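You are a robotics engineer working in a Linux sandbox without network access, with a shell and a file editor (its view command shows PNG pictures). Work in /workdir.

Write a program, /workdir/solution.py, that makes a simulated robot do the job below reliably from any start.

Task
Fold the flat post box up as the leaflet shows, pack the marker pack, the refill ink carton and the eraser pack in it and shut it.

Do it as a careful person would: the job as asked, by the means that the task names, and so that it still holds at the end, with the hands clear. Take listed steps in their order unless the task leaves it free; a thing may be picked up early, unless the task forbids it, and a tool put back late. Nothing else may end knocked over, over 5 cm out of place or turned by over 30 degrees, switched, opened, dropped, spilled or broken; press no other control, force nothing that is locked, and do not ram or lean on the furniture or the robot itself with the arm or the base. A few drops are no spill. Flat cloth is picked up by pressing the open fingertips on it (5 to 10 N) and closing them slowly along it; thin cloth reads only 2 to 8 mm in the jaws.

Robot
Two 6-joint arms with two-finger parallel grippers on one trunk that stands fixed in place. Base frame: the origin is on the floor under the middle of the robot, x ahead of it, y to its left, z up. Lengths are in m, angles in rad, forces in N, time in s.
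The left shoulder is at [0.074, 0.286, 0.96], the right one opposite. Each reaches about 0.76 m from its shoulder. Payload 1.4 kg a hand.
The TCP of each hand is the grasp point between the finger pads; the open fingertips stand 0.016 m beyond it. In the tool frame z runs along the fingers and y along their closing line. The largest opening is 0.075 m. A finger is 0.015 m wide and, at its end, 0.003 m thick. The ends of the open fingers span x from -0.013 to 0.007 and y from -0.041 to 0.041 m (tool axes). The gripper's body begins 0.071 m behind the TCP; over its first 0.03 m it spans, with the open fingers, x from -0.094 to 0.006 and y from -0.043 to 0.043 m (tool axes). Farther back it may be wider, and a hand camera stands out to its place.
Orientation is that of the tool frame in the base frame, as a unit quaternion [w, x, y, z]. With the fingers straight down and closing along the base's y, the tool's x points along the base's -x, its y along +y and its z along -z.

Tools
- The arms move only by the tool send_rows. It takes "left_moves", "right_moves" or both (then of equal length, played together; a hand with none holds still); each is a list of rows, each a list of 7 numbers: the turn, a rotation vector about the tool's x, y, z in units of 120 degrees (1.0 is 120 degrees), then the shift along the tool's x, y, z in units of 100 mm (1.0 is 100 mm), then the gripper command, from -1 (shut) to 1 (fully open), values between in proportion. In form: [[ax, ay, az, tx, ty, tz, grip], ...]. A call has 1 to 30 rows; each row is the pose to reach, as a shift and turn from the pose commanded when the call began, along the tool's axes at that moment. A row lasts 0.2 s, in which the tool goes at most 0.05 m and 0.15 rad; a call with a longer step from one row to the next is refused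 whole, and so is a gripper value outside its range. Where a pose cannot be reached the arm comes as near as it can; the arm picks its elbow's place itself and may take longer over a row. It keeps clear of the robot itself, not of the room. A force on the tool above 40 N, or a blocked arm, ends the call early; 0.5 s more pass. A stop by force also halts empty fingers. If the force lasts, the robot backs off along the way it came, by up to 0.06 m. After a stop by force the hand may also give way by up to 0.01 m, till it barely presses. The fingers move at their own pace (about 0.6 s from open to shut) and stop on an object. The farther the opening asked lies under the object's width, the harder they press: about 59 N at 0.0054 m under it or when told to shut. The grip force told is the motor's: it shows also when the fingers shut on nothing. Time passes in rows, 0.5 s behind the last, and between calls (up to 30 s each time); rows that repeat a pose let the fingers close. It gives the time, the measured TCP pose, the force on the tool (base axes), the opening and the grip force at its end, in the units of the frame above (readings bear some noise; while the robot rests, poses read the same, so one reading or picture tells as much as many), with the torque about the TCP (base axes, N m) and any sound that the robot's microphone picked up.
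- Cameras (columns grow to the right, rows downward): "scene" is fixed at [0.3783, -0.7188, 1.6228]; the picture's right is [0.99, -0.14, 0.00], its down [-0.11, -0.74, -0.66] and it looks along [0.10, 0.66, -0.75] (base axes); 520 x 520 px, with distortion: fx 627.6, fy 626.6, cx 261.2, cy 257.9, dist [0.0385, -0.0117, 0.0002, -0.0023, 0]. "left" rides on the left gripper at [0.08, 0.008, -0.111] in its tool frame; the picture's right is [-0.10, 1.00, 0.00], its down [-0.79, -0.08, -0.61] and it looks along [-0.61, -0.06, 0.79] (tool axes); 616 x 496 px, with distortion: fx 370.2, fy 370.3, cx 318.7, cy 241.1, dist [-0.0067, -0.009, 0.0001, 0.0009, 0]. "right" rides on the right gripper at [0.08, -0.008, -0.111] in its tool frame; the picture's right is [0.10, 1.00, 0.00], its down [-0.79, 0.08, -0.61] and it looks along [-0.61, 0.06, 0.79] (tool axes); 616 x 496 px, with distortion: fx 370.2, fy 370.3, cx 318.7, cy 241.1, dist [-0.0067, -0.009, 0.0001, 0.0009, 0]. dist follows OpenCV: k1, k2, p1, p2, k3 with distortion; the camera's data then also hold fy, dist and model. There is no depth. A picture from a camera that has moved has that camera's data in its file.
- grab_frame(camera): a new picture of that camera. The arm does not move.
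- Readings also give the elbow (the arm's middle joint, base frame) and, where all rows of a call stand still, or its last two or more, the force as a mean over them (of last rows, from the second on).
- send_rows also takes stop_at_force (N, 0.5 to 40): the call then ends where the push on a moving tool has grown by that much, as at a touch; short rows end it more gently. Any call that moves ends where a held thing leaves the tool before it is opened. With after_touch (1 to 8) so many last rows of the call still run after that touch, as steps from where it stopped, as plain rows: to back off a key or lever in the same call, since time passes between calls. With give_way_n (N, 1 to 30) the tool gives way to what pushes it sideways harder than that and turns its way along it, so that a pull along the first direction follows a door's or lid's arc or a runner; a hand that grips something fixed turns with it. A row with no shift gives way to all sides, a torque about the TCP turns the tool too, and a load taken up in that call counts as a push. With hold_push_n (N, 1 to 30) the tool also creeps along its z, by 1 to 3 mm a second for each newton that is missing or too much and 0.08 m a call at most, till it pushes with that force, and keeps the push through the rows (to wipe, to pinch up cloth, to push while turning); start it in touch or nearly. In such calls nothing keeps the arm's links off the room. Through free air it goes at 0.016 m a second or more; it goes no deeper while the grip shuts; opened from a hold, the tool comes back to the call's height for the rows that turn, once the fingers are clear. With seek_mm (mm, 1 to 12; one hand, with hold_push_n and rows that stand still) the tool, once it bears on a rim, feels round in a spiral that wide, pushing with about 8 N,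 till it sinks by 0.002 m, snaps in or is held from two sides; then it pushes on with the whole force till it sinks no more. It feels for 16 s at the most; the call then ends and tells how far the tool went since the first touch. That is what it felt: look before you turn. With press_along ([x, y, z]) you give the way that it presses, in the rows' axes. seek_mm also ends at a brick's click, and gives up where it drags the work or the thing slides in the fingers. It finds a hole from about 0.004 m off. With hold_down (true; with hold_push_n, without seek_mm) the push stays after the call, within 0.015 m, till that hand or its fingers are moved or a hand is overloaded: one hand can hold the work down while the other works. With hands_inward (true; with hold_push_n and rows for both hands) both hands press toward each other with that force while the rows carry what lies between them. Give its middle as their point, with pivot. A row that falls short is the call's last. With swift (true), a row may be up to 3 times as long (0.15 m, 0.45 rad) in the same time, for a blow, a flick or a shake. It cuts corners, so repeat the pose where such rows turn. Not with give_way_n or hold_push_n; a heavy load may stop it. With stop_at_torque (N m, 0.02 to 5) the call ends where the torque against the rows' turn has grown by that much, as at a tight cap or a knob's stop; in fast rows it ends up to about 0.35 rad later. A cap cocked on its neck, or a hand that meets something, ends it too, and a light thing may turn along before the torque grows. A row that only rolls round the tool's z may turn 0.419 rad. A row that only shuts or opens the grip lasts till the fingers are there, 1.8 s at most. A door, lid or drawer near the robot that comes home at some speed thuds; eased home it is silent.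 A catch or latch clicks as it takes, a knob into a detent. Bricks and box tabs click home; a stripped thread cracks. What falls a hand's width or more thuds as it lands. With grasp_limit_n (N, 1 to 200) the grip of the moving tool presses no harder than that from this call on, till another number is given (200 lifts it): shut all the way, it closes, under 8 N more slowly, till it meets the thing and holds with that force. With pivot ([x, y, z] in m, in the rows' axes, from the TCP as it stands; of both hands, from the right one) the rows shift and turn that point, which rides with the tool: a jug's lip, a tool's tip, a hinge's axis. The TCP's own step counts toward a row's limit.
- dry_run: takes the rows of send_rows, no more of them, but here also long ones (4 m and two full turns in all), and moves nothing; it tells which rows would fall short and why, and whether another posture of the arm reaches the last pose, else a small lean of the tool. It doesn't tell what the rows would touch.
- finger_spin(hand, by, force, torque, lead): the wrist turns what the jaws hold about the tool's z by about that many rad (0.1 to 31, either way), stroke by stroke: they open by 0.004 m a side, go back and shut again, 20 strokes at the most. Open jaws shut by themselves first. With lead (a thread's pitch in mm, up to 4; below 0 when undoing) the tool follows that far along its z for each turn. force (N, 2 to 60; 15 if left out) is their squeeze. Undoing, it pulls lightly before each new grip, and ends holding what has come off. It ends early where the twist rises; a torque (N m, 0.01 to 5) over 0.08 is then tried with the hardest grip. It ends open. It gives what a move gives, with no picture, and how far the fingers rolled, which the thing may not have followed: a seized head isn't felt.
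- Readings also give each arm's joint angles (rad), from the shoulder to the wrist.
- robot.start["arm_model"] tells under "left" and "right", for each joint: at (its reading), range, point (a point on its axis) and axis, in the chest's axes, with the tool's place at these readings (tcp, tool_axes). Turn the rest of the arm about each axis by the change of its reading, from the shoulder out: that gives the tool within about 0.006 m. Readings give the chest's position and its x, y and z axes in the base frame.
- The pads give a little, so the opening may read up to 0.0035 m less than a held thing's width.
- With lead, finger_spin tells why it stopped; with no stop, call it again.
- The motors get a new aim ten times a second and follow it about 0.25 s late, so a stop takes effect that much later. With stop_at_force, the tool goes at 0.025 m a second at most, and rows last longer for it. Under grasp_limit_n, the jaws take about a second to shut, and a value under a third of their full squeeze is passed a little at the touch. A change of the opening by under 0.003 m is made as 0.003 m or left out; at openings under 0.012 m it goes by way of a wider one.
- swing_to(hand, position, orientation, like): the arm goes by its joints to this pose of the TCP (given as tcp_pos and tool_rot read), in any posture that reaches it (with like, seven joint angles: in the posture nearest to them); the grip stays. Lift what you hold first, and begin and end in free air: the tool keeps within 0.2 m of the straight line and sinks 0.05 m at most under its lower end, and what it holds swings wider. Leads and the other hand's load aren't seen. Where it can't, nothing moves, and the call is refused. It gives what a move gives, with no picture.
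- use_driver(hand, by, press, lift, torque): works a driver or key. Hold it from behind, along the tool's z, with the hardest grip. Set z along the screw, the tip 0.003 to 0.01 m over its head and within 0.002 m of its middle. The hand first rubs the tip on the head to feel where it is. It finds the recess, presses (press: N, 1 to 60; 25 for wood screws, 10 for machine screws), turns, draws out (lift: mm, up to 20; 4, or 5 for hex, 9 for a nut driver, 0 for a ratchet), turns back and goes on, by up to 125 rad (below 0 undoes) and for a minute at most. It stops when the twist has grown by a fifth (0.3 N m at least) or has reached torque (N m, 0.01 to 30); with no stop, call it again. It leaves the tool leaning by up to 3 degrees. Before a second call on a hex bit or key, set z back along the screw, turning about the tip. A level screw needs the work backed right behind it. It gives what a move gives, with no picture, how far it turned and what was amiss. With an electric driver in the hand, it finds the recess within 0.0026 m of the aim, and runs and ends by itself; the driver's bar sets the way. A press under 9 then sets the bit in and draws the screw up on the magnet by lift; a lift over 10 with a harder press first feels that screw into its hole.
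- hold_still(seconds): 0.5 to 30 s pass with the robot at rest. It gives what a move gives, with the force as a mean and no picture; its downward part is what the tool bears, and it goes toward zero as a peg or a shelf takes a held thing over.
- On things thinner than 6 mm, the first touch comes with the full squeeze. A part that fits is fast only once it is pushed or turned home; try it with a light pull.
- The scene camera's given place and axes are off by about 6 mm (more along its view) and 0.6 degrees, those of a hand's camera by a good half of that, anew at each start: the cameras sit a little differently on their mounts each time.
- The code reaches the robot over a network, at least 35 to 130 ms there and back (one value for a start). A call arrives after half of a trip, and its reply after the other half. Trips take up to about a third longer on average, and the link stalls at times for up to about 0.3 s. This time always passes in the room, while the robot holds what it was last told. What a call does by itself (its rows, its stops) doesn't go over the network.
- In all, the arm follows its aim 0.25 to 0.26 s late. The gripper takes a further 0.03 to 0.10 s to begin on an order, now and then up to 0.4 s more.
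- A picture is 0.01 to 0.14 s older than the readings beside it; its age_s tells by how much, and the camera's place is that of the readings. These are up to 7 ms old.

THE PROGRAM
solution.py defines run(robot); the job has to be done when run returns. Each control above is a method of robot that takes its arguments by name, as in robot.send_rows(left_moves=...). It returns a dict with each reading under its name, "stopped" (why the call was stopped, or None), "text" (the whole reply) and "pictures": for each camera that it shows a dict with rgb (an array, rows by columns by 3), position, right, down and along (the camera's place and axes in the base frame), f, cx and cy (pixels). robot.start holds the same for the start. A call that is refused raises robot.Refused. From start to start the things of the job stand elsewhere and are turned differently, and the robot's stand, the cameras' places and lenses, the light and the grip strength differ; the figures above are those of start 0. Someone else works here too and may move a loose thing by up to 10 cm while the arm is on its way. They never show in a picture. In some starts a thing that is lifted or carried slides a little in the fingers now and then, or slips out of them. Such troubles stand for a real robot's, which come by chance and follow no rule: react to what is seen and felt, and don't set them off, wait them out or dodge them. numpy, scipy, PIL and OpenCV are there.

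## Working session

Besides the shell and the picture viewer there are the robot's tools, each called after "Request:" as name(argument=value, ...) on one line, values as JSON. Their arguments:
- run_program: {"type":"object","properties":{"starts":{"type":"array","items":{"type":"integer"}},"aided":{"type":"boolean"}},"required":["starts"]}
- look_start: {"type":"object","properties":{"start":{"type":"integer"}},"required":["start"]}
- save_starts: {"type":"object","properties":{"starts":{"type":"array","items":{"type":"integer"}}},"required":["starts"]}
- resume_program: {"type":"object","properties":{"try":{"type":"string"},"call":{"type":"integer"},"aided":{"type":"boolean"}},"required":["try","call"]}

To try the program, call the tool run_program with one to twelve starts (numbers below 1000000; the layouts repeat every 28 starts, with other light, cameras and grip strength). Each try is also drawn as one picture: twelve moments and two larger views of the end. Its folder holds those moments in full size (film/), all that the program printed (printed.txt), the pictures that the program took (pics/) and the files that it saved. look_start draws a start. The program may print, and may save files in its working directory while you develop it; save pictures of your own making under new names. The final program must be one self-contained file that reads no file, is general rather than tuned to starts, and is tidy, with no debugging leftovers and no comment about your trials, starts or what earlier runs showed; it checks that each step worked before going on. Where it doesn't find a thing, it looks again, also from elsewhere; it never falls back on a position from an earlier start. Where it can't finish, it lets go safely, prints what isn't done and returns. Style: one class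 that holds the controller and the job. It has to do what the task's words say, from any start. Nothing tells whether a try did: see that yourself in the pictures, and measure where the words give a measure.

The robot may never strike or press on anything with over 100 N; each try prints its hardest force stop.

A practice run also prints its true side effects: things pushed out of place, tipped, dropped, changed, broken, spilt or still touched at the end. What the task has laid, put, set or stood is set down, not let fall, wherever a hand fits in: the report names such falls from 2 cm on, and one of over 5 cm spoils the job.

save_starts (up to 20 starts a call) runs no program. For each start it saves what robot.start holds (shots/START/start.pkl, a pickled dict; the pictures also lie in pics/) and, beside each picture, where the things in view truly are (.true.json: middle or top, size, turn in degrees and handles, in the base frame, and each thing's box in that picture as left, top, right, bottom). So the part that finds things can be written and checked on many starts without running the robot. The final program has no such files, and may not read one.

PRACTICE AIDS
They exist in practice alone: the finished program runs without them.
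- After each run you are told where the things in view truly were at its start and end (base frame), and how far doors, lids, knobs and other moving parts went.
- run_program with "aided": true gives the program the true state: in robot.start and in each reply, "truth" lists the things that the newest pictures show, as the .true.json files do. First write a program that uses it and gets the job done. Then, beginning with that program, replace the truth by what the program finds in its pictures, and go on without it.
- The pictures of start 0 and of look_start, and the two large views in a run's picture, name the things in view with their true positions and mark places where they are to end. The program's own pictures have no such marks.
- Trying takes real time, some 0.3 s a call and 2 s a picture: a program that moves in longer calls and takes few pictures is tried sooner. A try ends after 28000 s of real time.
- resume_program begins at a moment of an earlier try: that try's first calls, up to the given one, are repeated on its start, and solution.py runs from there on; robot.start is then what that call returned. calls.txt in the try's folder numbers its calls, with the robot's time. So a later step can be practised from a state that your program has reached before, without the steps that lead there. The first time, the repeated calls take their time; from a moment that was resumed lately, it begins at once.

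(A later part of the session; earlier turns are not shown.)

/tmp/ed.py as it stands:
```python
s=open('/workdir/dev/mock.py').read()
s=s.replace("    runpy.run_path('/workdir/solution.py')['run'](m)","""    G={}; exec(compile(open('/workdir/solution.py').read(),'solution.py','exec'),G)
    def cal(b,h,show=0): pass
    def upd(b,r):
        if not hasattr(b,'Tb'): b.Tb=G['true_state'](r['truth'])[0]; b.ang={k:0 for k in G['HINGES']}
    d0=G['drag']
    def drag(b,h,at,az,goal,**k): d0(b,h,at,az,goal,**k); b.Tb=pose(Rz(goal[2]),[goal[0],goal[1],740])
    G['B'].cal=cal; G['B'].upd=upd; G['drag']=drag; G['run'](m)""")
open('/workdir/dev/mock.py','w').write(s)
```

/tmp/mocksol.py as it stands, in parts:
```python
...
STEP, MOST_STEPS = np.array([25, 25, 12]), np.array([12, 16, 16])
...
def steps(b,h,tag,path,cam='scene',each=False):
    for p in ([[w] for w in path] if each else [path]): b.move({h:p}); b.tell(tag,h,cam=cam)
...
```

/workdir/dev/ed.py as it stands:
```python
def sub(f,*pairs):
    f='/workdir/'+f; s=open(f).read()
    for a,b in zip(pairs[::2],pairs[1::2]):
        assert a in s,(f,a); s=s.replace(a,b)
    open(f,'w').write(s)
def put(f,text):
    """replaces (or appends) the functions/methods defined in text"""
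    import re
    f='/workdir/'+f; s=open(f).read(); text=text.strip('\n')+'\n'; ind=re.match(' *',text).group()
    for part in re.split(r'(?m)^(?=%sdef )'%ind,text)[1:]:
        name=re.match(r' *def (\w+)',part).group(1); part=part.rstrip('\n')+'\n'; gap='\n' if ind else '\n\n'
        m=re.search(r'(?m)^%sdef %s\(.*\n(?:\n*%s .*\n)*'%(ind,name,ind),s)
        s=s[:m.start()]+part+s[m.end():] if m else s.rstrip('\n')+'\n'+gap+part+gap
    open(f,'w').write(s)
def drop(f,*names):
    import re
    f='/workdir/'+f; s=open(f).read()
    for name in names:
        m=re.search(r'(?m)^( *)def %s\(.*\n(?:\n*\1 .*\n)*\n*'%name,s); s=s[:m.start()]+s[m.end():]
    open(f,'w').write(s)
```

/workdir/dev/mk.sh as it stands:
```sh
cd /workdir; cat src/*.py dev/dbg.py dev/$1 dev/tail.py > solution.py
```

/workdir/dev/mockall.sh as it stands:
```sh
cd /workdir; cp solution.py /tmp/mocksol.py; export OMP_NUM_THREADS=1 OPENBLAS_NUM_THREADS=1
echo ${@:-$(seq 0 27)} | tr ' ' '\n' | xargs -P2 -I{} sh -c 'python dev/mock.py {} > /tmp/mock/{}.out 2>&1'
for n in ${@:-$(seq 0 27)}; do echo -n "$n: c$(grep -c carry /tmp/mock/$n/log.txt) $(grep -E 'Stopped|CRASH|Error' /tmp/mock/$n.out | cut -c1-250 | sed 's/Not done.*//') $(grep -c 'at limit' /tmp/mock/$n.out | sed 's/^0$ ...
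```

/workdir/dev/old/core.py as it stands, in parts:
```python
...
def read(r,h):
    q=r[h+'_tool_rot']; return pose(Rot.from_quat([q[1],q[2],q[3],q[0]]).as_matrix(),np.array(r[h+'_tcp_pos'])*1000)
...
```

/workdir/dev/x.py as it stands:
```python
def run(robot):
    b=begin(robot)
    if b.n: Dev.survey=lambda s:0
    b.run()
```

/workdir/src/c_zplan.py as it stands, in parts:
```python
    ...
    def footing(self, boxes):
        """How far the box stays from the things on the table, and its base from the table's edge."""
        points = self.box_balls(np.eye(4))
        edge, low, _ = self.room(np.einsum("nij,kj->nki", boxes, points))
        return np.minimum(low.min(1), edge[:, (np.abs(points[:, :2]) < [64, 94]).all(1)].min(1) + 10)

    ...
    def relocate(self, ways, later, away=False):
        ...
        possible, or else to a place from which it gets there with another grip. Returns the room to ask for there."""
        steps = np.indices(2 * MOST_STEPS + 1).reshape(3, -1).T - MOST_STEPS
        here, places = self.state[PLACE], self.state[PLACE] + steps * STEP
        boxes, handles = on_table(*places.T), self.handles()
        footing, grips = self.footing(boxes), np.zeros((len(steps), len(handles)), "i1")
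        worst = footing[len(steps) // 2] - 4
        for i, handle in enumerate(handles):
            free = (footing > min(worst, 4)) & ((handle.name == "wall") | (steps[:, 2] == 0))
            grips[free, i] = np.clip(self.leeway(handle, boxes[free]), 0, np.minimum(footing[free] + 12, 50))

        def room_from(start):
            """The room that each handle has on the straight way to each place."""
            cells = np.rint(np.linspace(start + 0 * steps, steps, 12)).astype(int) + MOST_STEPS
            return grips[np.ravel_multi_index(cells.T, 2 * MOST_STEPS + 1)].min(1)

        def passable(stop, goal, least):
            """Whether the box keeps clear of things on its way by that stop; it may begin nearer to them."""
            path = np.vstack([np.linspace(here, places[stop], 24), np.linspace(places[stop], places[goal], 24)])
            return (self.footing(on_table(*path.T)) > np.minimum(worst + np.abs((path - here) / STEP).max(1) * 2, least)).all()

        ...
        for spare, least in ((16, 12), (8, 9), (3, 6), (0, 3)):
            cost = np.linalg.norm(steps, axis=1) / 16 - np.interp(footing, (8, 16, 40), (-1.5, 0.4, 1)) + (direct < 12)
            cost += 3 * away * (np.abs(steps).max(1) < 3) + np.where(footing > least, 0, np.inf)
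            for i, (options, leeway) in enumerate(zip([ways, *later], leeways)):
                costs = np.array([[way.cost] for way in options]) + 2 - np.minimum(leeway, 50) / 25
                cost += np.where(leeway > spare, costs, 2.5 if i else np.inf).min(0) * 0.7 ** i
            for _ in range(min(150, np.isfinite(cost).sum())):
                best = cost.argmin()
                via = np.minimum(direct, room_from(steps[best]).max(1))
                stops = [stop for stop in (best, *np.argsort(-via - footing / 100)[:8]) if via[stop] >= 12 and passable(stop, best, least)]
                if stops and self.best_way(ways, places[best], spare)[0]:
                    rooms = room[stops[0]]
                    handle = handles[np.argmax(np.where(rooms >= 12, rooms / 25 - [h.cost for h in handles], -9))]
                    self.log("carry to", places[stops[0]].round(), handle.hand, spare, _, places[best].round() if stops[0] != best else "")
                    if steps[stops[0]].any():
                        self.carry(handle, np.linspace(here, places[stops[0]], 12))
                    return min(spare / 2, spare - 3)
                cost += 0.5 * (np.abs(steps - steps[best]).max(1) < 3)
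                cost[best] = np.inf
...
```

View /workdir/v/a.png

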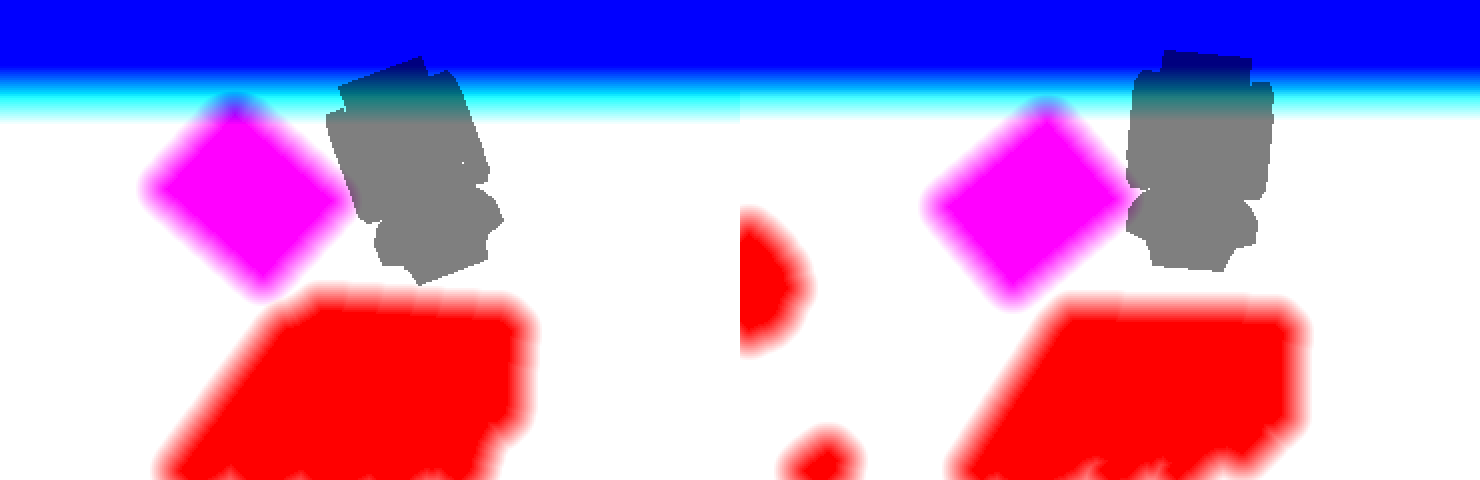

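```bash
cd /workdir && python - <<'E'
exec(open('dev/ed.py').read())
sub('src/c_zplan.py','np.minimum(footing[free] + 12, 50))','np.clip(footing[free] + 12, 12, 50))')
E
sh dev/mk.sh x.py; time sh dev/mockall.sh 2 26 9 10 11 12 13 15 16 18 20 1 3
```

```text
2: c14  | 26: c17 Stopped: could not bring the box within reach.  | 9: c8  | 10: c11  | 11: c10  | 12: c9  | 13: c9  | 15: c13  | 16: c10  | 18: c8  | 20: c11  | 1: c13  | 3: c7  | real	7m45.507s
user	13m45.898s
sys	0m51.500s
```

```bash
cd /workdir && grep -vE "^[0-9]+ (look|spot)" /tmp/mock/26/log.txt | cut -c1-150 | tail -60
```

```text
mock tray
carry to [347. 238.  -5.] left 8 0 
way left side left [-0.  -0.2 -1. ] [ 10.  -58.5] [ 0.3  0.4 -0.9]
12 == left side
carry to [372. 488. -89.] left 16 10 [ 447.  213. -173.]
carry to [ 447.  213. -173.] left 16 4 
way right side left [ 0.   0.2 -1. ] [20.  33.5] [-0.3 -0.4 -0.9]
47 == right side
carry to [ 372.  338. -113.] left 16 0 
way left front ear left [ 0.  0. -1.] [205  60] [-0.5  0.  -0.9]
74 == left front ear
way right front ear left [-0.  0. -1.]
81 == right front ear
carry to [372. 613. -53.] left 16 0 [347. 313.  67.]
carry to [422. 313. 103.] left 16 0 
way left back ear left [ 0. -0. -1.] [-145   60] [ 0.4 -0.2 -0.9]
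108 == left back ear
way right back ear left [-0. -0. -1.]
115 == right back ear
carry to [422. 713. 271.] left 8 12 [397. 263. 223.]
carry to [397. 663. 307.] left 3 22 [322. 338. 427.]
carry to [422. 713. 271.] left 8 19 [397. 263. 223.]
carry to [397. 663. 307.] left 3 22 [322. 338. 427.]
carry to [422. 713. 271.] left 8 19 [397. 263. 223.]
carry to [397. 663. 307.] left 3 22 [322. 338. 427.]
carry to [422. 713. 271.] left 8 19 [397. 263. 223.]
carry to [397. 663. 307.] left 3 22 [322. 338. 427.]
carry to [422. 713. 271.] left 8 19 [397. 263. 223.]
carry to [397. 663. 307.] left 3 22 [322. 338. 427.]
carry to [422. 713. 271.] left 8 19 [397. 263. 223.]
Stopped: could not bring the box within reach. Not done: folding the walls, folding the lid's flap and wings, checking the back ears, packing the good
```

```bash
cd /workdir && python - <<'E'
exec(open('dev/ed.py').read())
sub('src/c_zplan.py','''                via = np.minimum(direct, room_from(steps[best]).max(1))
                stops = [stop for stop in (best, *np.argsort(-via - footing / 100)[:8]) if via[stop] >= 12 and passable(stop, best, least)]
''','''                via = np.minimum(direct, room_from(steps[best]).max(1)) * (np.abs(steps - steps[best]) <= MOST_STEPS).all(1)
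                length = np.linalg.norm([steps, steps - steps[best]], axis=-1).sum(0)
                stops = [stop for stop in (best, *np.argsort(length - np.minimum(via, 32) + 99 * (via < 12))[:12])
                         if via[stop] >= 12 and passable(stop, best, least)]
''')
E
sh dev/mk.sh x.py; time sh dev/mockall.sh 26 2 4 17; for n in 26 2 4 17; do grep carry /tmp/mock/$n/log.txt | cut -c10- | tr -s ' ' | tr '\n' ';'; echo; done
```

```text
26: c19  | 2: c14  | 4: c11  | 17: c14  | [347. 238. -5.] left 8 0 ;[372. 413. -89.] left 16 10 [ 447. 213. -173.];[ 447. 213. -173.] left 16 4 ;[ 372. 338. -113.] left 16 0 ;[347. 488. -29.] left 16 0 [347. 313. 67.];[347. 388. 19.] left 16 0 [397. 288. 67.];[397. 288. 67.] left 16 0 ;[422. 263. 211.] left 8 15 [397. 263. 223.];[397. 263. 223.] left 8 2 ;[422. 263. 211.] left 16 0 [447. 213. 127.];[447. 213. 127.] left 16 1 ;[397. 263. 91.] left 8 33 [347. 213. 43.];[347. 188. 43.] left 8 37 ;[472. 188. 103.] left 16 0 ;[297. 213. 19.] left 16 1 ;[397. 213. 91.] left 16 16 [522. 138. 151.];[522. 138. 151.] left 16 12 ;[397. 213. 127.] left 16 0 ;[372. 163. 115.] left 16 0 ;
[345. 159. 20.] left 8 2 ;[320. 159. 8.] left 16 4 [345. 159. -16.];[345. 159. -16.] left 16 3 ;[345. 209. -16.] left 16 0 [370. 234. -52.];[370. 234. -52.] left 16 0 ;[420. 284. -88.] left 16 0 ;[ 445. 284. -244.] left 16 0 ;[ 370. 209. -268.] left 16 2 ;[ 370. 284. -244.] left 8 1 ;[ 470. 184. -256.] left 16 0 ;[ 320. 209. -328.] left 16 1 ;[ 395. 159. -280.] left 16 10 [ 495. 84. -208.];[ 495. 59. -220.] left 16 3 ;[ 445. 109. -256.] left 16 0 ;
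[464. 119. 95.] left 3 0 ;[464. 119. 203.] left 16 0 ;[414. 169. 95.] left 16 0 ;[439. 244. -61.] left 16 0 ;[439. 194. -97.] left 16 1 ;[464. 194. -49.] left 16 6 [464. 144. -13.];[464. 119. -13.] left 16 4 ;[489. 69. 107.] left 16 0 ;[589. 69. 143.] left 16 0 ;[439. -31. 131.] left 16 0 ;[439. -6. 107.] right 16 0 ;
[370. 240. 110.] left 16 0 ;[370. 190. -10.] left 16 6 ;[420. 340. -82.] left 16 0 ;[370. 190. 38.] left 16 0 ;[ 370. 365. -118.] left 16 13 [ 370. 165. -130.];[ 370. 165. -130.] left 16 2 ;[295. 365. -94.] left 16 49 [395. 190. 26.];[370. 165. 38.] left 16 53 ;[370. 165. 74.] left 16 0 ;[320. 240. 26.] left 16 0 ;[395. 190. 74.] left 16 19 [520. 140. 134.];[520. 140. 134.] left 16 10 ;[445. 165. 122.] left 16 0 [395. 140. 122.];[370. 165. 98.] left 16 2 ;
real	3m23.789s
user	5m25.385s
sys	0m22.967s
```

Request:
run_program(starts=[51,52,53,54,55,56,57,58,59,61,62,78], aided=true)

```text
start 51: the program ran to its end; ended at 149 s after 57 calls; force stops 0; side effects: none; picture: runs/109_start51/film.png
truly, at the start (base frame, m): flat post box middle [0.301, 0.217, 0.741], turned -15.0 degrees; marker pack middle [0.395, -0.169, 0.758], turned 96.0 degrees; flat post box inside top [0.302, 0.218, 0.743], turned -15.0 degrees; refill ink carton middle [0.481, -0.183, 0.76], turned 89.0 degrees; eraser pack middle [0.559, -0.148, 0.757], turned 101.0 degrees; flat post box front wall middle [0.278, 0.134, 0.741], turned to -0.0 degrees (shut 90.0, open 0.0); flat post box wall top middle [0.271, 0.108, 0.741], turned to -0.0 degrees (shut 90.0, open 0.0); flat post box inner wall middle [0.264, 0.082, 0.741], turned to -0.0 degrees (shut 90.0, open 0.0); flat post box right front ear middle [0.389, 0.102, 0.741], turned to -0.0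 degrees (shut 90.0, open 0.0); flat post box right side middle [0.413, 0.186, 0.741], turned to 0.0 degrees (shut 90.0, open 0.0); flat post box left front ear middle [0.166, 0.163, 0.741], turned to -0.0 degrees (shut 90.0, open 0.0); flat post box left side middle [0.19, 0.248, 0.741], turned to 0.0 degrees (shut 90.0, open 0.0); flat post box back wall middle [0.324, 0.299, 0.741], turned to -0.0 degrees (shut 90.0, open 0.0); flat post box right back ear middle [0.435, 0.268, 0.741], turned to 0.0 degrees (shut 90.0, open 0.0); flat post box left back ear middle [0.213, 0.33, 0.741], turned to 0.0 degrees (shut 90.0, open 0.0); flat post box lid middle [0.345, 0.377, 0.741], turned to -0.0 degrees (shut 90.0, open 0.0)
truly, at the end (base frame, m): flat post box middle [0.318, 0.266, 0.741], turned -16.0 degrees; marker pack middle [0.395, -0.169, 0.758], turned 96.0 degrees; flat post box inside top [0.319, 0.267, 0.743], turned -16.0 degrees; refill ink carton middle [0.481, -0.183, 0.76], turned 89.0 degrees; eraser pack middle [0.559, -0.148, 0.757], turned 101.0 degrees; flat post box left lid wing middle [0.263, 0.456, 0.742], turned to 0.0 degrees (shut 90.0, open 0.0); flat post box lid flap middle [0.383, 0.499, 0.741], turned to 0.0 degrees (shut 90.0, open 0.0); flat post box lid middle [0.363, 0.426, 0.741], turned to 0.0 degrees (shut 90.0, open 0.0); flat post box left back ear middle [0.23, 0.379, 0.742], turned to 0.0 degrees (shut 90.0, open 0.0); flat post box back wall middle [0.341, 0.348, 0.741], turned to -0.0 degrees (shut 90.0, open 0.0); flat post box left side middle [0.207, 0.297, 0.742], turned to 0.0 degrees (shut 90.0, open 0.0); flat post box right lid wing middle [0.464, 0.401, 0.742], turned to 0.0 degrees (shut 90.0, open 0.0);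 flat post box right back ear middle [0.452, 0.317, 0.742], turned to 0.0 degrees (shut 90.0, open 0.0); flat post box left front ear middle [0.184, 0.212, 0.742], turned to 0.0 degrees (shut 90.0, open 0.0); flat post box right side middle [0.43, 0.235, 0.742], turned to 0.0 degrees (shut 90.0, open 0.0); flat post box front wall middle [0.295, 0.183, 0.742], turned to 0.0 degrees (shut 90.0, open 0.0)
truly, parts that move: flat post box front wall turns from 90 (shut) to 0 (open) degrees: -0 at the start, -0 to -0 on the way, 0 at the end; flat post box wall top turns from 90 (shut) to 0 (open) degrees: -0 at the start, -0 to -0 on the way, -0 at the end; flat post box inner wall turns from 90 (shut) to 0 (open) degrees: -0 at the start, -0 to -0 on the way, -0 at the end; flat post box right front ear turns from 90 (shut) to 0 (open) degrees: -0 at the start, -0 to -0 on the way, -0 at the end; flat post box right side turns from 90 (shut) to 0 (open) degrees: 0 at the start, 0 to 0 on the way, 0 at the end; flat post box left front ear turns from 90 (shut) to 0 (open) degrees: -0 at the start, -0 to -0 on the way, 0 at the end; flat post box left side turns from 90 (shut) to 0 (open) degrees: 0 at the start, 0 to 0 on the way, 0 at the end; flat post box back wall turns from 90 (shut) to 0 (open) degrees: -0 at the start, -0 to -0 on the way, -0 at the end

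start 52: the program ran to its end; ended at 1376 s after 597 calls; force stops 1, the hardest at 42 N; side effects: none; picture: runs/109_start52/film.png
truly, at the start (base frame, m): flat post box middle [0.499, 0.282, 0.741], turned 41.0 degrees; marker pack middle [0.576, -0.173, 0.758], turned 163.0 degrees; flat post box inside top [0.498, 0.284, 0.743], turned 41.0 degrees; refill ink carton middle [0.622, -0.099, 0.76], turned 156.0 degrees; eraser pack middle [0.619, -0.013, 0.757], turned 168.0 degrees; flat post box left side middle [0.412, 0.207, 0.741], turned to 0.0 degrees (shut 90.0, open 0.0); flat post box left back ear middle [0.356, 0.271, 0.741], turned to 0.0 degrees (shut 90.0, open 0.0); flat post box left front ear middle [0.47, 0.141, 0.741], turned to -0.0 degrees (shut 90.0, open 0.0); flat post box left lid wing middle [0.31, 0.342, 0.741], turned to 0.0 degrees (shut 90.0, open 0.0); flat post box back wall middle [0.443, 0.347, 0.741], turned to -0.0 degrees (shut 90.0, open 0.0); flat post box front wall middle [0.556, 0.218, 0.741], turned to -0.0 degrees (shut 90.0, open 0.0); flat post box lid middle [0.39, 0.408, 0.741], turned to -0.0 degrees (shut 90.0, open 0.0); flat post box wall top middle [0.574, 0.197, 0.741], turned to -0.0 degrees (shut 90.0, open 0.0); flat post box inner wall middle [0.591, 0.177, 0.741], turned to -0.0 degrees (shut 90.0, open 0.0); flat post box lid flap middle [0.341, 0.465, 0.741], turned to 0.0 degrees (shut 90.0, open 0.0); goods work board middle [0.603, -0.092, 0.744], turned 161.0 degrees
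truly, at the end (base frame, m): flat post box middle [0.427, 0.074, 0.741], turned 14.0 degrees
truly, parts that move: flat post box left side turns from 90 (shut) to 0 (open) degrees: 0 at the start, 0 to 159.7 on the way, 90.6 at the end; flat post box left back ear turns from 90 (shut) to 0 (open) degrees: 0 at the start, -74.7 to 161.8 on the way, 89.5 at the end; flat post box left front ear turns from 90 (shut) to 0 (open) degrees: -0 at the start, -74.7 to 148.6 on the way, 89.6 at the end; flat post box left lid wing turns from 90 (shut) to 0 (open) degrees: 0 at the start, 0 to 172 on the way, 94.1 at the end; flat post box back wall turns from 90 (shut) to 0 (open) degrees: -0 at the start, -6.3 to 90.6 on the way, 87.6 at the end; flat post box front wall turns from 90 (shut) to 0 (open) degrees: -0 at the start, -3.3 to 91.6 on the way, 89.4 at the end; flat post box lid turns from 90 (shut) to 0 (open) degrees: -0 at the start, -0 to 95.8 on the way, 95.7 at the end; flat post box wall top turns from 90 (shut) to 0 (open) degrees: -0 at the start, -0.1 to 98.6 on the way, 87.1 at the end

start 53: the program ran to its end; ended at 1371 s after 583 calls; force stops 0; side effects: none; picture: runs/109_start53/film.png
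truly, at the start (base frame, m): flat post box middle [0.441, 0.153, 0.741], turned -29.0 degrees; marker pack middle [0.462, -0.258, 0.758], turned 179.0 degrees; flat post box inside top [0.442, 0.155, 0.743], turned -29.0 degrees; refill ink carton middle [0.487, -0.174, 0.76], turned 172.0 degrees; eraser pack middle [0.462, -0.092, 0.757], turned -176.0 degrees; flat post box left side middle [0.34, 0.209, 0.741], turned to 0.0 degrees (shut 90.0, open 0.0); flat post box left back ear middle [0.381, 0.284, 0.741], turned to 0.0 degrees (shut 90.0, open 0.0); flat post box left front ear middle [0.298, 0.132, 0.741], turned to -0.0 degrees (shut 90.0, open 0.0); flat post box back wall middle [0.482, 0.228, 0.741], turned to -0.0 degrees (shut 90.0, open 0.0); goods work board middle [0.467, -0.173, 0.744], turned 177.0 degrees; flat post box front wall middle [0.4, 0.078, 0.741], turned to -0.0 degrees (shut 90.0, open 0.0); flat post box wall top middle [0.387, 0.054, 0.741], turned to -0.0 degrees (shut 90.0, open 0.0); flat post box inner wall middle [0.374, 0.03, 0.741], turned to -0.0 degrees (shut 90.0, open 0.0); flat post box left lid wing middle [0.431, 0.352, 0.741], turned to 0.0 degrees (shut 90.0, open 0.0); flat post box lid middle [0.521, 0.299, 0.741], turned to -0.0 degrees (shut 90.0, open 0.0); flat post box right side middle [0.542, 0.097, 0.741], turned to 0.0 degrees (shut 90.0, open 0.0)
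truly, at the end (base frame, m): flat post box middle [0.396, 0.077, 0.741], turned 15.0 degrees; flat post box inside top [0.395, 0.079, 0.743], turned 15.0 degrees
truly, parts that move: flat post box left side turns from 90 (shut) to 0 (open) degrees: 0 at the start, 0 to 157.1 on the way, 90.6 at the end; flat post box left back ear turns from 90 (shut) to 0 (open) degrees: 0 at the start, -64.7 to 160.6 on the way, 89.5 at the end; flat post box left front ear turns from 90 (shut) to 0 (open) degrees: -0 at the start, -64.7 to 153.5 on the way, 89.6 at the end; flat post box back wall turns from 90 (shut) to 0 (open) degrees: -0 at the start, -1 to 90.6 on the way, 87.6 at the end; flat post box front wall turns from 90 (shut) to 0 (open) degrees: -0 at the start, -1.1 to 90.6 on the way, 89.5 at the end; flat post box wall top turns from 90 (shut) to 0 (open) degrees: -0 at the start, -0.1 to 98.1 on the way, 81.1 at the end; flat post box inner wall turns from 90 (shut) to 0 (open) degrees: -0 at the start, -0 to 111 on the way, 98 at the end; flat post box left lid wing turns from 90 (shut) to 0 (open) degrees: 0 at the start, 0 to 172 on the way, 94.1 at the end

start 54: the program ran to its end; ended at 1360 s after 573 calls; force stops 0; side effects: none; picture: runs/109_start54/film.png
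truly, at the start (base frame, m): flat post box middle [0.273, 0.238, 0.741], turned -95.0 degrees; marker pack middle [0.349, -0.038, 0.758], turned 39.0 degrees; flat post box inside top [0.274, 0.238, 0.743], turned -95.0 degrees; refill ink carton middle [0.384, -0.118, 0.76], turned 32.0 degrees; eraser pack middle [0.456, -0.164, 0.757], turned 44.0 degrees; flat post box back wall middle [0.358, 0.23, 0.741], turned to -0.0 degrees (shut 90.0, open 0.0); flat post box right back ear middle [0.347, 0.115, 0.741], turned to 0.0 degrees (shut 90.0, open 0.0); flat post box right side middle [0.262, 0.123, 0.741], turned to 0.0 degrees (shut 90.0, open 0.0); flat post box lid middle [0.438, 0.222, 0.741], turned to -0.0 degrees (shut 90.0, open 0.0); flat post box right lid wing middle [0.431, 0.118, 0.741], turned to 0.0 degrees (shut 90.0, open 0.0); flat post box left back ear middle [0.368, 0.345, 0.741], turned to 0.0 degrees (shut 90.0, open 0.0); flat post box front wall middle [0.187, 0.246, 0.741], turned to -0.0 degrees (shut 90.0, open 0.0); flat post box left side middle [0.283, 0.353, 0.741], turned to 0.0 degrees (shut 90.0, open 0.0); flat post box left lid wing middle [0.45, 0.326, 0.741], turned to 0.0 degrees (shut 90.0, open 0.0); flat post box right front ear middle [0.175, 0.131, 0.741], turned to -0.0 degrees (shut 90.0, open 0.0); flat post box lid flap middle [0.514, 0.215, 0.741], turned to 0.0 degrees (shut 90.0, open 0.0)
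truly, at the end (base frame, m): flat post box middle [0.381, 0.161, 0.741], turned 15.0 degrees; flat post box inside top [0.381, 0.163, 0.743], turned 15.0 degrees; flat post box back wall middle [0.365, 0.222, 0.766], turned to 87.6 degrees (shut 90.0, open 0.0); flat post box left back ear middle [0.304, 0.201, 0.766], turned to 89.4 degrees (shut 90.0, open 0.0); flat post box lid middle [0.379, 0.168, 0.786], turned to 95.8 degrees (shut 90.0, open 0.0); flat post box left lid wing middle [0.297, 0.144, 0.768], turned to 92.2 degrees (shut 90.0, open 0.0); flat post box left side middle [0.293, 0.137, 0.766], turned to 89.8 degrees (shut 90.0, open 0.0)
truly, parts that move: flat post box back wall turns from 90 (shut) to 0 (open) degrees: -0 at the start, -1.3 to 90.6 on the way, 87.6 at the end; flat post box right back ear turns from 90 (shut) to 0 (open) degrees: 0 at the start, -76.9 to 158.5 on the way, 89.4 at the end; flat post box right side turns from 90 (shut) to 0 (open) degrees: 0 at the start, 0 to 160.4 on the way, 89.8 at the end; flat post box lid turns from 90 (shut) to 0 (open) degrees: -0 at the start, -0.9 to 95.8 on the way, 95.8 at the end; flat post box right lid wing turns from 90 (shut) to 0 (open) degrees: 0 at the start, 0 to 172 on the way, 92.7 at the end; flat post box left back ear turns from 90 (shut) to 0 (open) degrees: 0 at the start, -77.7 to 159.8 on the way, 89.4 at the end; flat post box front wall turns from 90 (shut) to 0 (open) degrees: -0 at the start, -0.8 to 90.6 on the way, 89.4 at the end; flat post box left side turns from 90 (shut) to 0 (open) degrees: 0 at the start, 0 to 160.6 on the way, 89.8 at the end

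start 55: the program ran to its end; ended at 1881 s after 827 calls; force stops 0; side effects: none; picture: runs/109_start55/film.png
truly, at the start (base frame, m): flat post box middle [0.379, 0.197, 0.741], turned -73.0 degrees; marker pack middle [0.54, -0.141, 0.758], turned -73.0 degrees; flat post box inside top [0.381, 0.197, 0.743], turned -73.0 degrees; refill ink carton middle [0.453, -0.143, 0.76], turned -80.0 degrees; eraser pack middle [0.383, -0.192, 0.757], turned -68.0 degrees; flat post box front wall middle [0.297, 0.172, 0.741], turned to -0.0 degrees (shut 90.0, open 0.0); flat post box wall top middle [0.271, 0.164, 0.741], turned to -0.0 degrees (shut 90.0, open 0.0); flat post box right front ear middle [0.329, 0.061, 0.741], turned to -0.0 degrees (shut 90.0, open 0.0); flat post box inner wall middle [0.245, 0.157, 0.741], turned to -0.0 degrees (shut 90.0, open 0.0); flat post box right side middle [0.412, 0.086, 0.741], turned to 0.0 degrees (shut 90.0, open 0.0); goods work board middle [0.458, -0.162, 0.744], turned -75.0 degrees; flat post box left front ear middle [0.262, 0.282, 0.741], turned to -0.0 degrees (shut 90.0, open 0.0); flat post box back wall middle [0.461, 0.221, 0.741], turned to -0.0 degrees (shut 90.0, open 0.0); flat post box left side middle [0.346, 0.308, 0.741], turned to 0.0 degrees (shut 90.0, open 0.0); flat post box right back ear middle [0.494, 0.111, 0.741], turned to 0.0 degrees (shut 90.0, open 0.0); flat post box left back ear middle [0.428, 0.332, 0.741], turned to 0.0 degrees (shut 90.0, open 0.0)
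truly, at the end (base frame, m): flat post box middle [0.485, 0.086, 0.741], turned 11.0 degrees; flat post box inside top [0.485, 0.088, 0.743], turned 11.0 degrees
truly, parts that move: flat post box front wall turns from 90 (shut) to 0 (open) degrees: -0 at the start, -0.3 to 90.6 on the way, 89.5 at the end; flat post box wall top turns from 90 (shut) to 0 (open) degrees: -0 at the start, -0.1 to 97.4 on the way, 85.9 at the end; flat post box right front ear turns from 90 (shut) to 0 (open) degrees: -0 at the start, -11.1 to 161.4 on the way, 89.6 at the end; flat post box inner wall turns from 90 (shut) to 0 (open) degrees: -0 at the start, -0 to 110.1 on the way, 94.6 at the end; flat post box right side turns from 90 (shut) to 0 (open) degrees: 0 at the start, 0 to 139.9 on the way, 89.9 at the end; flat post box left front ear turns from 90 (shut) to 0 (open) degrees: -0 at the start, -77 to 151.6 on the way, 89.6 at the end; flat post box back wall turns from 90 (shut) to 0 (open) degrees: -0 at the start, -2.1 to 90.7 on the way, 87.7 at the end; flat post box left side turns from 90 (shut) to 0 (open) degrees: 0 at the start, 0 to 160.4 on the way, 89.8 at the end

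start 56: the program ran to its end; ended at 1528 s after 698 calls; force stops 0; side effects: goods board was pushed out of place; picture: runs/109_start56/film.png
truly, at the start (base frame, m): flat post box middle [0.441, 0.028, 0.741], turned -80.0 degrees; marker pack middle [0.481, -0.24, 0.758], turned 106.0 degrees; flat post box inside top [0.442, 0.028, 0.743], turned -80.0 degrees; refill ink carton middle [0.568, -0.238, 0.76], turned 99.0 degrees; eraser pack middle [0.639, -0.19, 0.757], turned 111.0 degrees; flat post box inner wall middle [0.303, 0.005, 0.741], turned to -0.0 degrees (shut 90.0, open 0.0); flat post box wall top middle [0.329, 0.009, 0.741], turned to -0.0 degrees (shut 90.0, open 0.0); flat post box front wall middle [0.356, 0.014, 0.741], turned to -0.0 degrees (shut 90.0, open 0.0); flat post box left front ear middle [0.335, 0.127, 0.741], turned to -0.0 degrees (shut 90.0, open 0.0); flat post box right front ear middle [0.374, -0.1, 0.741], turned to -0.0 degrees (shut 90.0, open 0.0); flat post box left side middle [0.421, 0.142, 0.741], turned to 0.0 degrees (shut 90.0, open 0.0); flat post box right side middle [0.46, -0.086, 0.741], turned to 0.0 degrees (shut 90.0, open 0.0); goods work board middle [0.563, -0.219, 0.744], turned 104.0 degrees; flat post box back wall middle [0.525, 0.043, 0.741], turned to -0.0 degrees (shut 90.0, open 0.0); flat post box left back ear middle [0.505, 0.156, 0.741], turned to 0.0 degrees (shut 90.0, open 0.0); flat post box right back ear middle [0.544, -0.071, 0.741], turned to 0.0 degrees (shut 90.0, open 0.0)
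truly, at the end (base frame, m): eraser pack middle [0.558, -0.215, 0.751], turned -154.0 degrees; flat post box inner wall middle [0.527, -0.266, 0.767], turned to 98.8 degrees (shut 90.0, open 0.0); flat post box lid flap middle [0.473, -0.153, 0.895], turned to 76.4 degrees (shut 90.0, open 0.0)
truly, parts that move: flat post box inner wall turns from 90 (shut) to 0 (open) degrees: -0 at the start, -0 to 110.4 on the way, 98.8 at the end; flat post box wall top turns from 90 (shut) to 0 (open) degrees: -0 at the start, -0.1 to 97.5 on the way, 80.2 at the end; flat post box front wall turns from 90 (shut) to 0 (open) degrees: -0 at the start, -1 to 91 on the way, 89.5 at the end; flat post box left front ear turns from 90 (shut) to 0 (open) degrees: -0 at the start, -76.7 to 162.3 on the way, 89.6 at the end; flat post box right front ear turns from 90 (shut) to 0 (open) degrees: -0 at the start, -40.1 to 161.6 on the way, 89.6 at the end; flat post box left side turns from 90 (shut) to 0 (open) degrees: 0 at the start, 0 to 160.3 on the way, 89.7 at the end; flat post box right side turns from 90 (shut) to 0 (open) degrees: 0 at the start, 0 to 149.9 on the way, 89.6 at the end; flat post box back wall turns from 90 (shut) to 0 (open) degrees: -0 at the start, -1.8 to 90.6 on the way, 49.6 at the end

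start 57: the program ran to its end; ended at 1307 s after 548 calls; force stops 0; side effects: none; picture: runs/109_start57/film.png
truly, at the start (base frame, m): flat post box middle [0.452, 0.174, 0.741], turned -29.0 degrees; marker pack middle [0.534, -0.295, 0.758], turned 175.0 degrees; flat post box inside top [0.453, 0.175, 0.743], turned -29.0 degrees; refill ink carton middle [0.565, -0.213, 0.76], turned 168.0 degrees; eraser pack middle [0.545, -0.13, 0.757], turned 180.0 degrees; flat post box left front ear middle [0.309, 0.153, 0.741], turned to -0.0 degrees (shut 90.0, open 0.0); flat post box left side middle [0.351, 0.23, 0.741], turned to 0.0 degrees (shut 90.0, open 0.0); flat post box wall top middle [0.397, 0.075, 0.741], turned to -0.0 degrees (shut 90.0, open 0.0); flat post box front wall middle [0.41, 0.099, 0.741], turned to -0.0 degrees (shut 90.0, open 0.0); flat post box inner wall middle [0.384, 0.051, 0.741], turned to -0.0 degrees (shut 90.0, open 0.0); flat post box left back ear middle [0.392, 0.304, 0.741], turned to 0.0 degrees (shut 90.0, open 0.0); flat post box back wall middle [0.494, 0.249, 0.741], turned to -0.0 degrees (shut 90.0, open 0.0); flat post box right front ear middle [0.511, 0.041, 0.741], turned to -0.0 degrees (shut 90.0, open 0.0); flat post box right side middle [0.553, 0.118, 0.741], turned to 0.0 degrees (shut 90.0, open 0.0); flat post box left lid wing middle [0.442, 0.372, 0.741], turned to 0.0 degrees (shut 90.0, open 0.0); flat post box lid middle [0.533, 0.319, 0.741], turned to -0.0 degrees (shut 90.0, open 0.0)
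truly, at the end (base frame, m): flat post box middle [0.404, 0.044, 0.741], turned 3.0 degrees; flat post box inside top [0.404, 0.046, 0.743], turned 3.0 degrees
truly, parts that move: flat post box left front ear turns from 90 (shut) to 0 (open) degrees: -0 at the start, -75.6 to 151.4 on the way, 89.6 at the end; flat post box left side turns from 90 (shut) to 0 (open) degrees: 0 at the start, 0 to 160 on the way, 89.8 at the end; flat post box wall top turns from 90 (shut) to 0 (open) degrees: -0 at the start, -0.1 to 97.8 on the way, 81.2 at the end; flat post box front wall turns from 90 (shut) to 0 (open) degrees: -0 at the start, -2.6 to 90.9 on the way, 89.5 at the end; flat post box inner wall turns from 90 (shut) to 0 (open) degrees: -0 at the start, -0 to 109.3 on the way, 97.9 at the end; flat post box left back ear turns from 90 (shut) to 0 (open) degrees: 0 at the start, -75.5 to 161.2 on the way, 89.4 at the end; flat post box back wall turns from 90 (shut) to 0 (open) degrees: -0 at the start, -1.8 to 90.6 on the way, 87.6 at the end; flat post box right front ear turns from 90 (shut) to 0 (open) degrees: -0 at the start, -15.5 to 161.1 on the way, 89.6 at the end

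start 58: the program ran to its end; ended at 1323 s after 568 calls; force stops 0; side effects: none; picture: runs/109_start58/film.png
truly, at the start (base frame, m): flat post box middle [0.295, 0.134, 0.741], turned -70.0 degrees; marker pack middle [0.338, -0.248, 0.758], turned 128.0 degrees; flat post box inside top [0.297, 0.134, 0.743], turned -70.0 degrees; refill ink carton middle [0.418, -0.214, 0.76], turned 121.0 degrees; eraser pack middle [0.465, -0.143, 0.757], turned 133.0 degrees; flat post box right side middle [0.335, 0.025, 0.741], turned to 0.0 degrees (shut 90.0, open 0.0); flat post box front wall middle [0.215, 0.105, 0.741], turned to -0.0 degrees (shut 90.0, open 0.0); flat post box back wall middle [0.376, 0.163, 0.741], turned to -0.0 degrees (shut 90.0, open 0.0); flat post box right front ear middle [0.253, -0.005, 0.741], turned to -0.0 degrees (shut 90.0, open 0.0); flat post box right back ear middle [0.415, 0.054, 0.741], turned to 0.0 degrees (shut 90.0, open 0.0); flat post box wall top middle [0.189, 0.095, 0.741], turned to -0.0 degrees (shut 90.0, open 0.0); flat post box inner wall middle [0.164, 0.086, 0.741], turned to -0.0 degrees (shut 90.0, open 0.0); flat post box left side middle [0.256, 0.243, 0.741], turned to 0.0 degrees (shut 90.0, open 0.0); flat post box lid middle [0.452, 0.191, 0.741], turned to -0.0 degrees (shut 90.0, open 0.0); flat post box right lid wing middle [0.49, 0.093, 0.741], turned to 0.0 degrees (shut 90.0, open 0.0); flat post box left front ear middle [0.174, 0.213, 0.741], turned to -0.0 degrees (shut 90.0, open 0.0)
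truly, at the end (base frame, m): flat post box middle [0.35, 0.063, 0.741], turned 0.0 degrees; flat post box inside top [0.35, 0.065, 0.743], turned 0.0 degrees; goods work board middle [0.407, -0.198, 0.744], turned 126.0 degrees
truly, parts that move: flat post box right side turns from 90 (shut) to 0 (open) degrees: 0 at the start, 0 to 147.6 on the way, 90 at the end; flat post box front wall turns from 90 (shut) to 0 (open) degrees: -0 at the start, -1.8 to 90.7 on the way, 89.5 at the end; flat post box back wall turns from 90 (shut) to 0 (open) degrees: -0 at the start, -1.9 to 90.6 on the way, 87.6 at the end; flat post box right front ear turns from 90 (shut) to 0 (open) degrees: -0 at the start, -31.4 to 161.4 on the way, 89.6 at the end; flat post box right back ear turns from 90 (shut) to 0 (open) degrees: 0 at the start, -31.4 to 152.8 on the way, 89.4 at the end; flat post box wall top turns from 90 (shut) to 0 (open) degrees: -0 at the start, -0.2 to 97.9 on the way, 81.2 at the end; flat post box inner wall turns from 90 (shut) to 0 (open) degrees: -0 at the start, -0 to 109.2 on the way, 97.9 at the end; flat post box left side turns from 90 (shut) to 0 (open) degrees: 0 at the start, 0 to 142.2 on the way, 89.9 at the end

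start 59: the program ran to its end; ended at 1163 s after 494 calls; force stops 0; side effects: none; picture: runs/109_start59/film.png
truly, at the start (base frame, m): flat post box middle [0.338, 0.033, 0.741], turned -58.0 degrees; marker pack middle [0.539, -0.243, 0.758], turned -72.0 degrees; flat post box inside top [0.339, 0.033, 0.743], turned -58.0 degrees; refill ink carton middle [0.452, -0.248, 0.76], turned -79.0 degrees; eraser pack middle [0.384, -0.299, 0.757], turned -67.0 degrees; flat post box front wall middle [0.265, -0.013, 0.741], turned to -0.0 degrees (shut 90.0, open 0.0); flat post box wall top middle [0.242, -0.028, 0.741], turned to -0.0 degrees (shut 90.0, open 0.0); flat post box left front ear middle [0.202, 0.084, 0.741], turned to -0.0 degrees (shut 90.0, open 0.0); flat post box inner wall middle [0.219, -0.042, 0.741], turned to -0.0 degrees (shut 90.0, open 0.0); flat post box left side middle [0.276, 0.13, 0.741], turned to 0.0 degrees (shut 90.0, open 0.0); goods work board middle [0.458, -0.267, 0.744], turned -74.0 degrees; flat post box back wall middle [0.41, 0.078, 0.741], turned to -0.0 degrees (shut 90.0, open 0.0); flat post box right front ear middle [0.325, -0.112, 0.741], turned to -0.0 degrees (shut 90.0, open 0.0); flat post box right side middle [0.399, -0.065, 0.741], turned to 0.0 degrees (shut 90.0, open 0.0); flat post box left back ear middle [0.348, 0.176, 0.741], turned to 0.0 degrees (shut 90.0, open 0.0); flat post box right back ear middle [0.471, -0.02, 0.741], turned to 0.0 degrees (shut 90.0, open 0.0)
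truly, at the end (base frame, m): flat post box middle [0.481, 0.036, 0.741], turned 19.0 degrees; goods work board middle [0.458, -0.267, 0.744], turned -74.0 degrees
truly, parts that move: flat post box front wall turns from 90 (shut) to 0 (open) degrees: -0 at the start, -2.6 to 90.6 on the way, 89.4 at the end; flat post box wall top turns from 90 (shut) to 0 (open) degrees: -0 at the start, -0.2 to 98.3 on the way, 88.6 at the end; flat post box left front ear turns from 90 (shut) to 0 (open) degrees: -0 at the start, -75.4 to 156.7 on the way, 89.6 at the end; flat post box inner wall turns from 90 (shut) to 0 (open) degrees: -0 at the start, -0 to 110.1 on the way, 90.6 at the end; flat post box left side turns from 90 (shut) to 0 (open) degrees: 0 at the start, 0 to 159.9 on the way, 90 at the end; flat post box back wall turns from 90 (shut) to 0 (open) degrees: -0 at the start, -1.5 to 90.6 on the way, 87.6 at the end; flat post box right front ear turns from 90 (shut) to 0 (open) degrees: -0 at the start, -75.5 to 163.5 on the way, 89.6 at the end; flat post box right side turns from 90 (shut) to 0 (open) degrees: 0 at the start, 0 to 160 on the way, 89.8 at the end

start 61: the program ran to its end; ended at 1622 s after 729 calls; force stops 0; side effects: none; picture: runs/109_start61/film.png
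truly, at the start (base frame, m): flat post box middle [0.427, 0.128, 0.741], turned -108.0 degrees; marker pack middle [0.42, -0.138, 0.758], turned -13.0 degrees; flat post box inside top [0.429, 0.128, 0.743], turned -108.0 degrees; refill ink carton middle [0.378, -0.215, 0.76], turned -20.0 degrees; eraser pack middle [0.386, -0.3, 0.757], turned -8.0 degrees; goods work board middle [0.398, -0.22, 0.744], turned -15.0 degrees; flat post box wall top middle [0.32, 0.163, 0.741], turned to -0.0 degrees (shut 90.0, open 0.0); flat post box front wall middle [0.346, 0.155, 0.741], turned to -0.0 degrees (shut 90.0, open 0.0); flat post box inner wall middle [0.294, 0.171, 0.741], turned to -0.0 degrees (shut 90.0, open 0.0); flat post box right front ear middle [0.309, 0.045, 0.741], turned to -0.0 degrees (shut 90.0, open 0.0); flat post box right side middle [0.392, 0.018, 0.741], turned to 0.0 degrees (shut 90.0, open 0.0); flat post box left front ear middle [0.379, 0.265, 0.741], turned to -0.0 degrees (shut 90.0, open 0.0); flat post box right back ear middle [0.473, -0.008, 0.741], turned to 0.0 degrees (shut 90.0, open 0.0); flat post box left side middle [0.463, 0.238, 0.741], turned to 0.0 degrees (shut 90.0, open 0.0); flat post box back wall middle [0.509, 0.102, 0.741], turned to -0.0 degrees (shut 90.0, open 0.0); flat post box right lid wing middle [0.556, -0.023, 0.741], turned to 0.0 degrees (shut 90.0, open 0.0)
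truly, at the end (base frame, m): flat post box middle [0.474, 0.052, 0.741], turned 25.0 degrees; flat post box inside top [0.473, 0.053, 0.743], turned 25.0 degrees; goods work board middle [0.398, -0.221, 0.744], turned -15.0 degrees
truly, parts that move: flat post box wall top turns from 90 (shut) to 0 (open) degrees: -0 at the start, -0.1 to 97.7 on the way, 88.9 at the end; flat post box front wall turns from 90 (shut) to 0 (open) degrees: -0 at the start, -1.2 to 90.6 on the way, 89.4 at the end; flat post box inner wall turns from 90 (shut) to 0 (open) degrees: -0 at the start, -0 to 112.5 on the way, 90.2 at the end; flat post box right front ear turns from 90 (shut) to 0 (open) degrees: -0 at the start, -32 to 161.6 on the way, 89.6 at the end; flat post box right side turns from 90 (shut) to 0 (open) degrees: 0 at the start, 0 to 147.8 on the way, 89.8 at the end; flat post box left front ear turns from 90 (shut) to 0 (open) degrees: -0 at the start, -75.9 to 161.4 on the way, 89.6 at the end; flat post box right back ear turns from 90 (shut) to 0 (open) degrees: 0 at the start, -32 to 153.6 on the way, 89.4 at the end; flat post box left side turns from 90 (shut) to 0 (open) degrees: 0 at the start, 0 to 160.1 on the way, 89.8 at the end

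start 62: the program ran to its end; ended at 1295 s after 533 calls; force stops 0; side effects: none; picture: runs/109_start62/film.png
truly, at the start (base frame, m): flat post box middle [0.362, 0.062, 0.741], turned -51.0 degrees; marker pack middle [0.46, -0.301, 0.758], turned -79.0 degrees; flat post box inside top [0.363, 0.064, 0.743], turned -51.0 degrees; refill ink carton middle [0.373, -0.295, 0.76], turned -86.0 degrees; eraser pack middle [0.299, -0.338, 0.757], turned -74.0 degrees; flat post box wall top middle [0.275, -0.009, 0.741], turned to -0.0 degrees (shut 90.0, open 0.0); flat post box inner wall middle [0.254, -0.026, 0.741], turned to -0.0 degrees (shut 90.0, open 0.0); flat post box front wall middle [0.296, 0.008, 0.741], turned to -0.0 degrees (shut 90.0, open 0.0); flat post box right front ear middle [0.368, -0.082, 0.741], turned to -0.0 degrees (shut 90.0, open 0.0); flat post box left front ear middle [0.221, 0.096, 0.741], turned to -0.0 degrees (shut 90.0, open 0.0); flat post box right side middle [0.436, -0.027, 0.741], turned to 0.0 degrees (shut 90.0, open 0.0); flat post box left side middle [0.289, 0.152, 0.741], turned to 0.0 degrees (shut 90.0, open 0.0); goods work board middle [0.376, -0.315, 0.744], turned -81.0 degrees; flat post box back wall middle [0.428, 0.117, 0.741], turned to -0.0 degrees (shut 90.0, open 0.0); flat post box right back ear middle [0.501, 0.027, 0.741], turned to 0.0 degrees (shut 90.0, open 0.0); flat post box left back ear middle [0.355, 0.206, 0.741], turned to 0.0 degrees (shut 90.0, open 0.0)
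truly, at the end (base frame, m): flat post box middle [0.374, -0.094, 0.741], turned 10.0 degrees; marker pack middle [0.362, -0.064, 0.752], turned 10.0 degrees; flat post box inside top [0.373, -0.092, 0.743], turned 10.0 degrees; refill ink carton middle [0.338, -0.117, 0.754], turned 9.0 degrees; eraser pack middle [0.412, -0.109, 0.751], turned 11.0 degrees; goods work board middle [0.376, -0.315, 0.744], turned -81.0 degrees; flat post box left front ear middle [0.323, -0.163, 0.766], turned to 89.6 degrees (shut 90.0, open 0.0); flat post box wall top middle [0.384, -0.152, 0.79], turned to 81.2 degrees (shut 90.0, open 0.0)
truly, parts that move: flat post box wall top turns from 90 (shut) to 0 (open) degrees: -0 at the start, -0.1 to 98 on the way, 81.2 at the end; flat post box inner wall turns from 90 (shut) to 0 (open) degrees: -0 at the start, -0 to 108.4 on the way, 97.9 at the end; flat post box front wall turns from 90 (shut) to 0 (open) degrees: -0 at the start, -2 to 90.6 on the way, 89.5 at the end; flat post box right front ear turns from 90 (shut) to 0 (open) degrees: -0 at the start, -71.8 to 162.6 on the way, 89.6 at the end; flat post box left front ear turns from 90 (shut) to 0 (open) degrees: -0 at the start, -74 to 151.3 on the way, 89.6 at the end; flat post box right side turns from 90 (shut) to 0 (open) degrees: 0 at the start, 0 to 158.9 on the way, 91.4 at the end; flat post box left side turns from 90 (shut) to 0 (open) degrees: 0 at the start, 0 to 159.5 on the way, 89.9 at the end; flat post box back wall turns from 90 (shut) to 0 (open) degrees: -0 at the start, -1.5 to 90.6 on the way, 87.6 at the end

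start 78: the program ran to its end; ended at 1229 s after 545 calls; force stops 0; side effects: none; picture: runs/109_start78/film.png
truly, at the start (base frame, m): flat post box middle [0.457, 0.03, 0.741], turned -24.0 degrees; marker pack middle [0.643, -0.337, 0.758], turned -85.0 degrees; flat post box inside top [0.457, 0.031, 0.743], turned -24.0 degrees; refill ink carton middle [0.557, -0.321, 0.76], turned -92.0 degrees; eraser pack middle [0.479, -0.355, 0.757], turned -80.0 degrees; flat post box left front ear middle [0.316, -0.004, 0.741], turned to -0.0 degrees (shut 90.0, open 0.0); flat post box left side middle [0.351, 0.076, 0.741], turned to 0.0 degrees (shut 90.0, open 0.0); flat post box front wall middle [0.422, -0.049, 0.741], turned to -0.0 degrees (shut 90.0, open 0.0); flat post box wall top middle [0.411, -0.074, 0.741], turned to -0.0 degrees (shut 90.0, open 0.0); flat post box left back ear middle [0.385, 0.154, 0.741], turned to 0.0 degrees (shut 90.0, open 0.0); flat post box inner wall middle [0.4, -0.098, 0.741], turned to -0.0 degrees (shut 90.0, open 0.0); goods work board middle [0.558, -0.341, 0.744], turned -87.0 degrees; flat post box back wall middle [0.491, 0.108, 0.741], turned to -0.0 degrees (shut 90.0, open 0.0); flat post box right front ear middle [0.527, -0.097, 0.741], turned to -0.0 degrees (shut 90.0, open 0.0); flat post box left lid wing middle [0.429, 0.227, 0.741], turned to 0.0 degrees (shut 90.0, open 0.0); flat post box right side middle [0.562, -0.017, 0.741], turned to 0.0 degrees (shut 90.0, open 0.0)
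truly, at the end (base frame, m): flat post box middle [0.448, 0.028, 0.741], turned 12.0 degrees; flat post box inside top [0.448, 0.03, 0.743], turned 12.0 degrees; goods work board middle [0.558, -0.341, 0.744], turned -87.0 degrees
truly, parts that move: flat post box left front ear turns from 90 (shut) to 0 (open) degrees: -0 at the start, -67.1 to 161.8 on the way, 89.6 at the end; flat post box left side turns from 90 (shut) to 0 (open) degrees: 0 at the start, 0 to 157.9 on the way, 90 at the end; flat post box front wall turns from 90 (shut) to 0 (open) degrees: -0 at the start, -1.9 to 90.6 on the way, 89.4 at the end; flat post box wall top turns from 90 (shut) to 0 (open) degrees: -0 at the start, -0.1 to 97.8 on the way, 88.6 at the end; flat post box left back ear turns from 90 (shut) to 0 (open) degrees: 0 at the start, -67.1 to 162.7 on the way, 89.4 at the end; flat post box inner wall turns from 90 (shut) to 0 (open) degrees: -0 at the start, -0 to 108.7 on the way, 90.6 at the end; flat post box back wall turns from 90 (shut) to 0 (open) degrees: -0 at the start, -1.5 to 90.6 on the way, 87.6 at the end; flat post box right front ear turns from 90 (shut) to 0 (open) degrees: -0 at the start, -75.1 to 162.3 on the way, 89.6 at the end
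```

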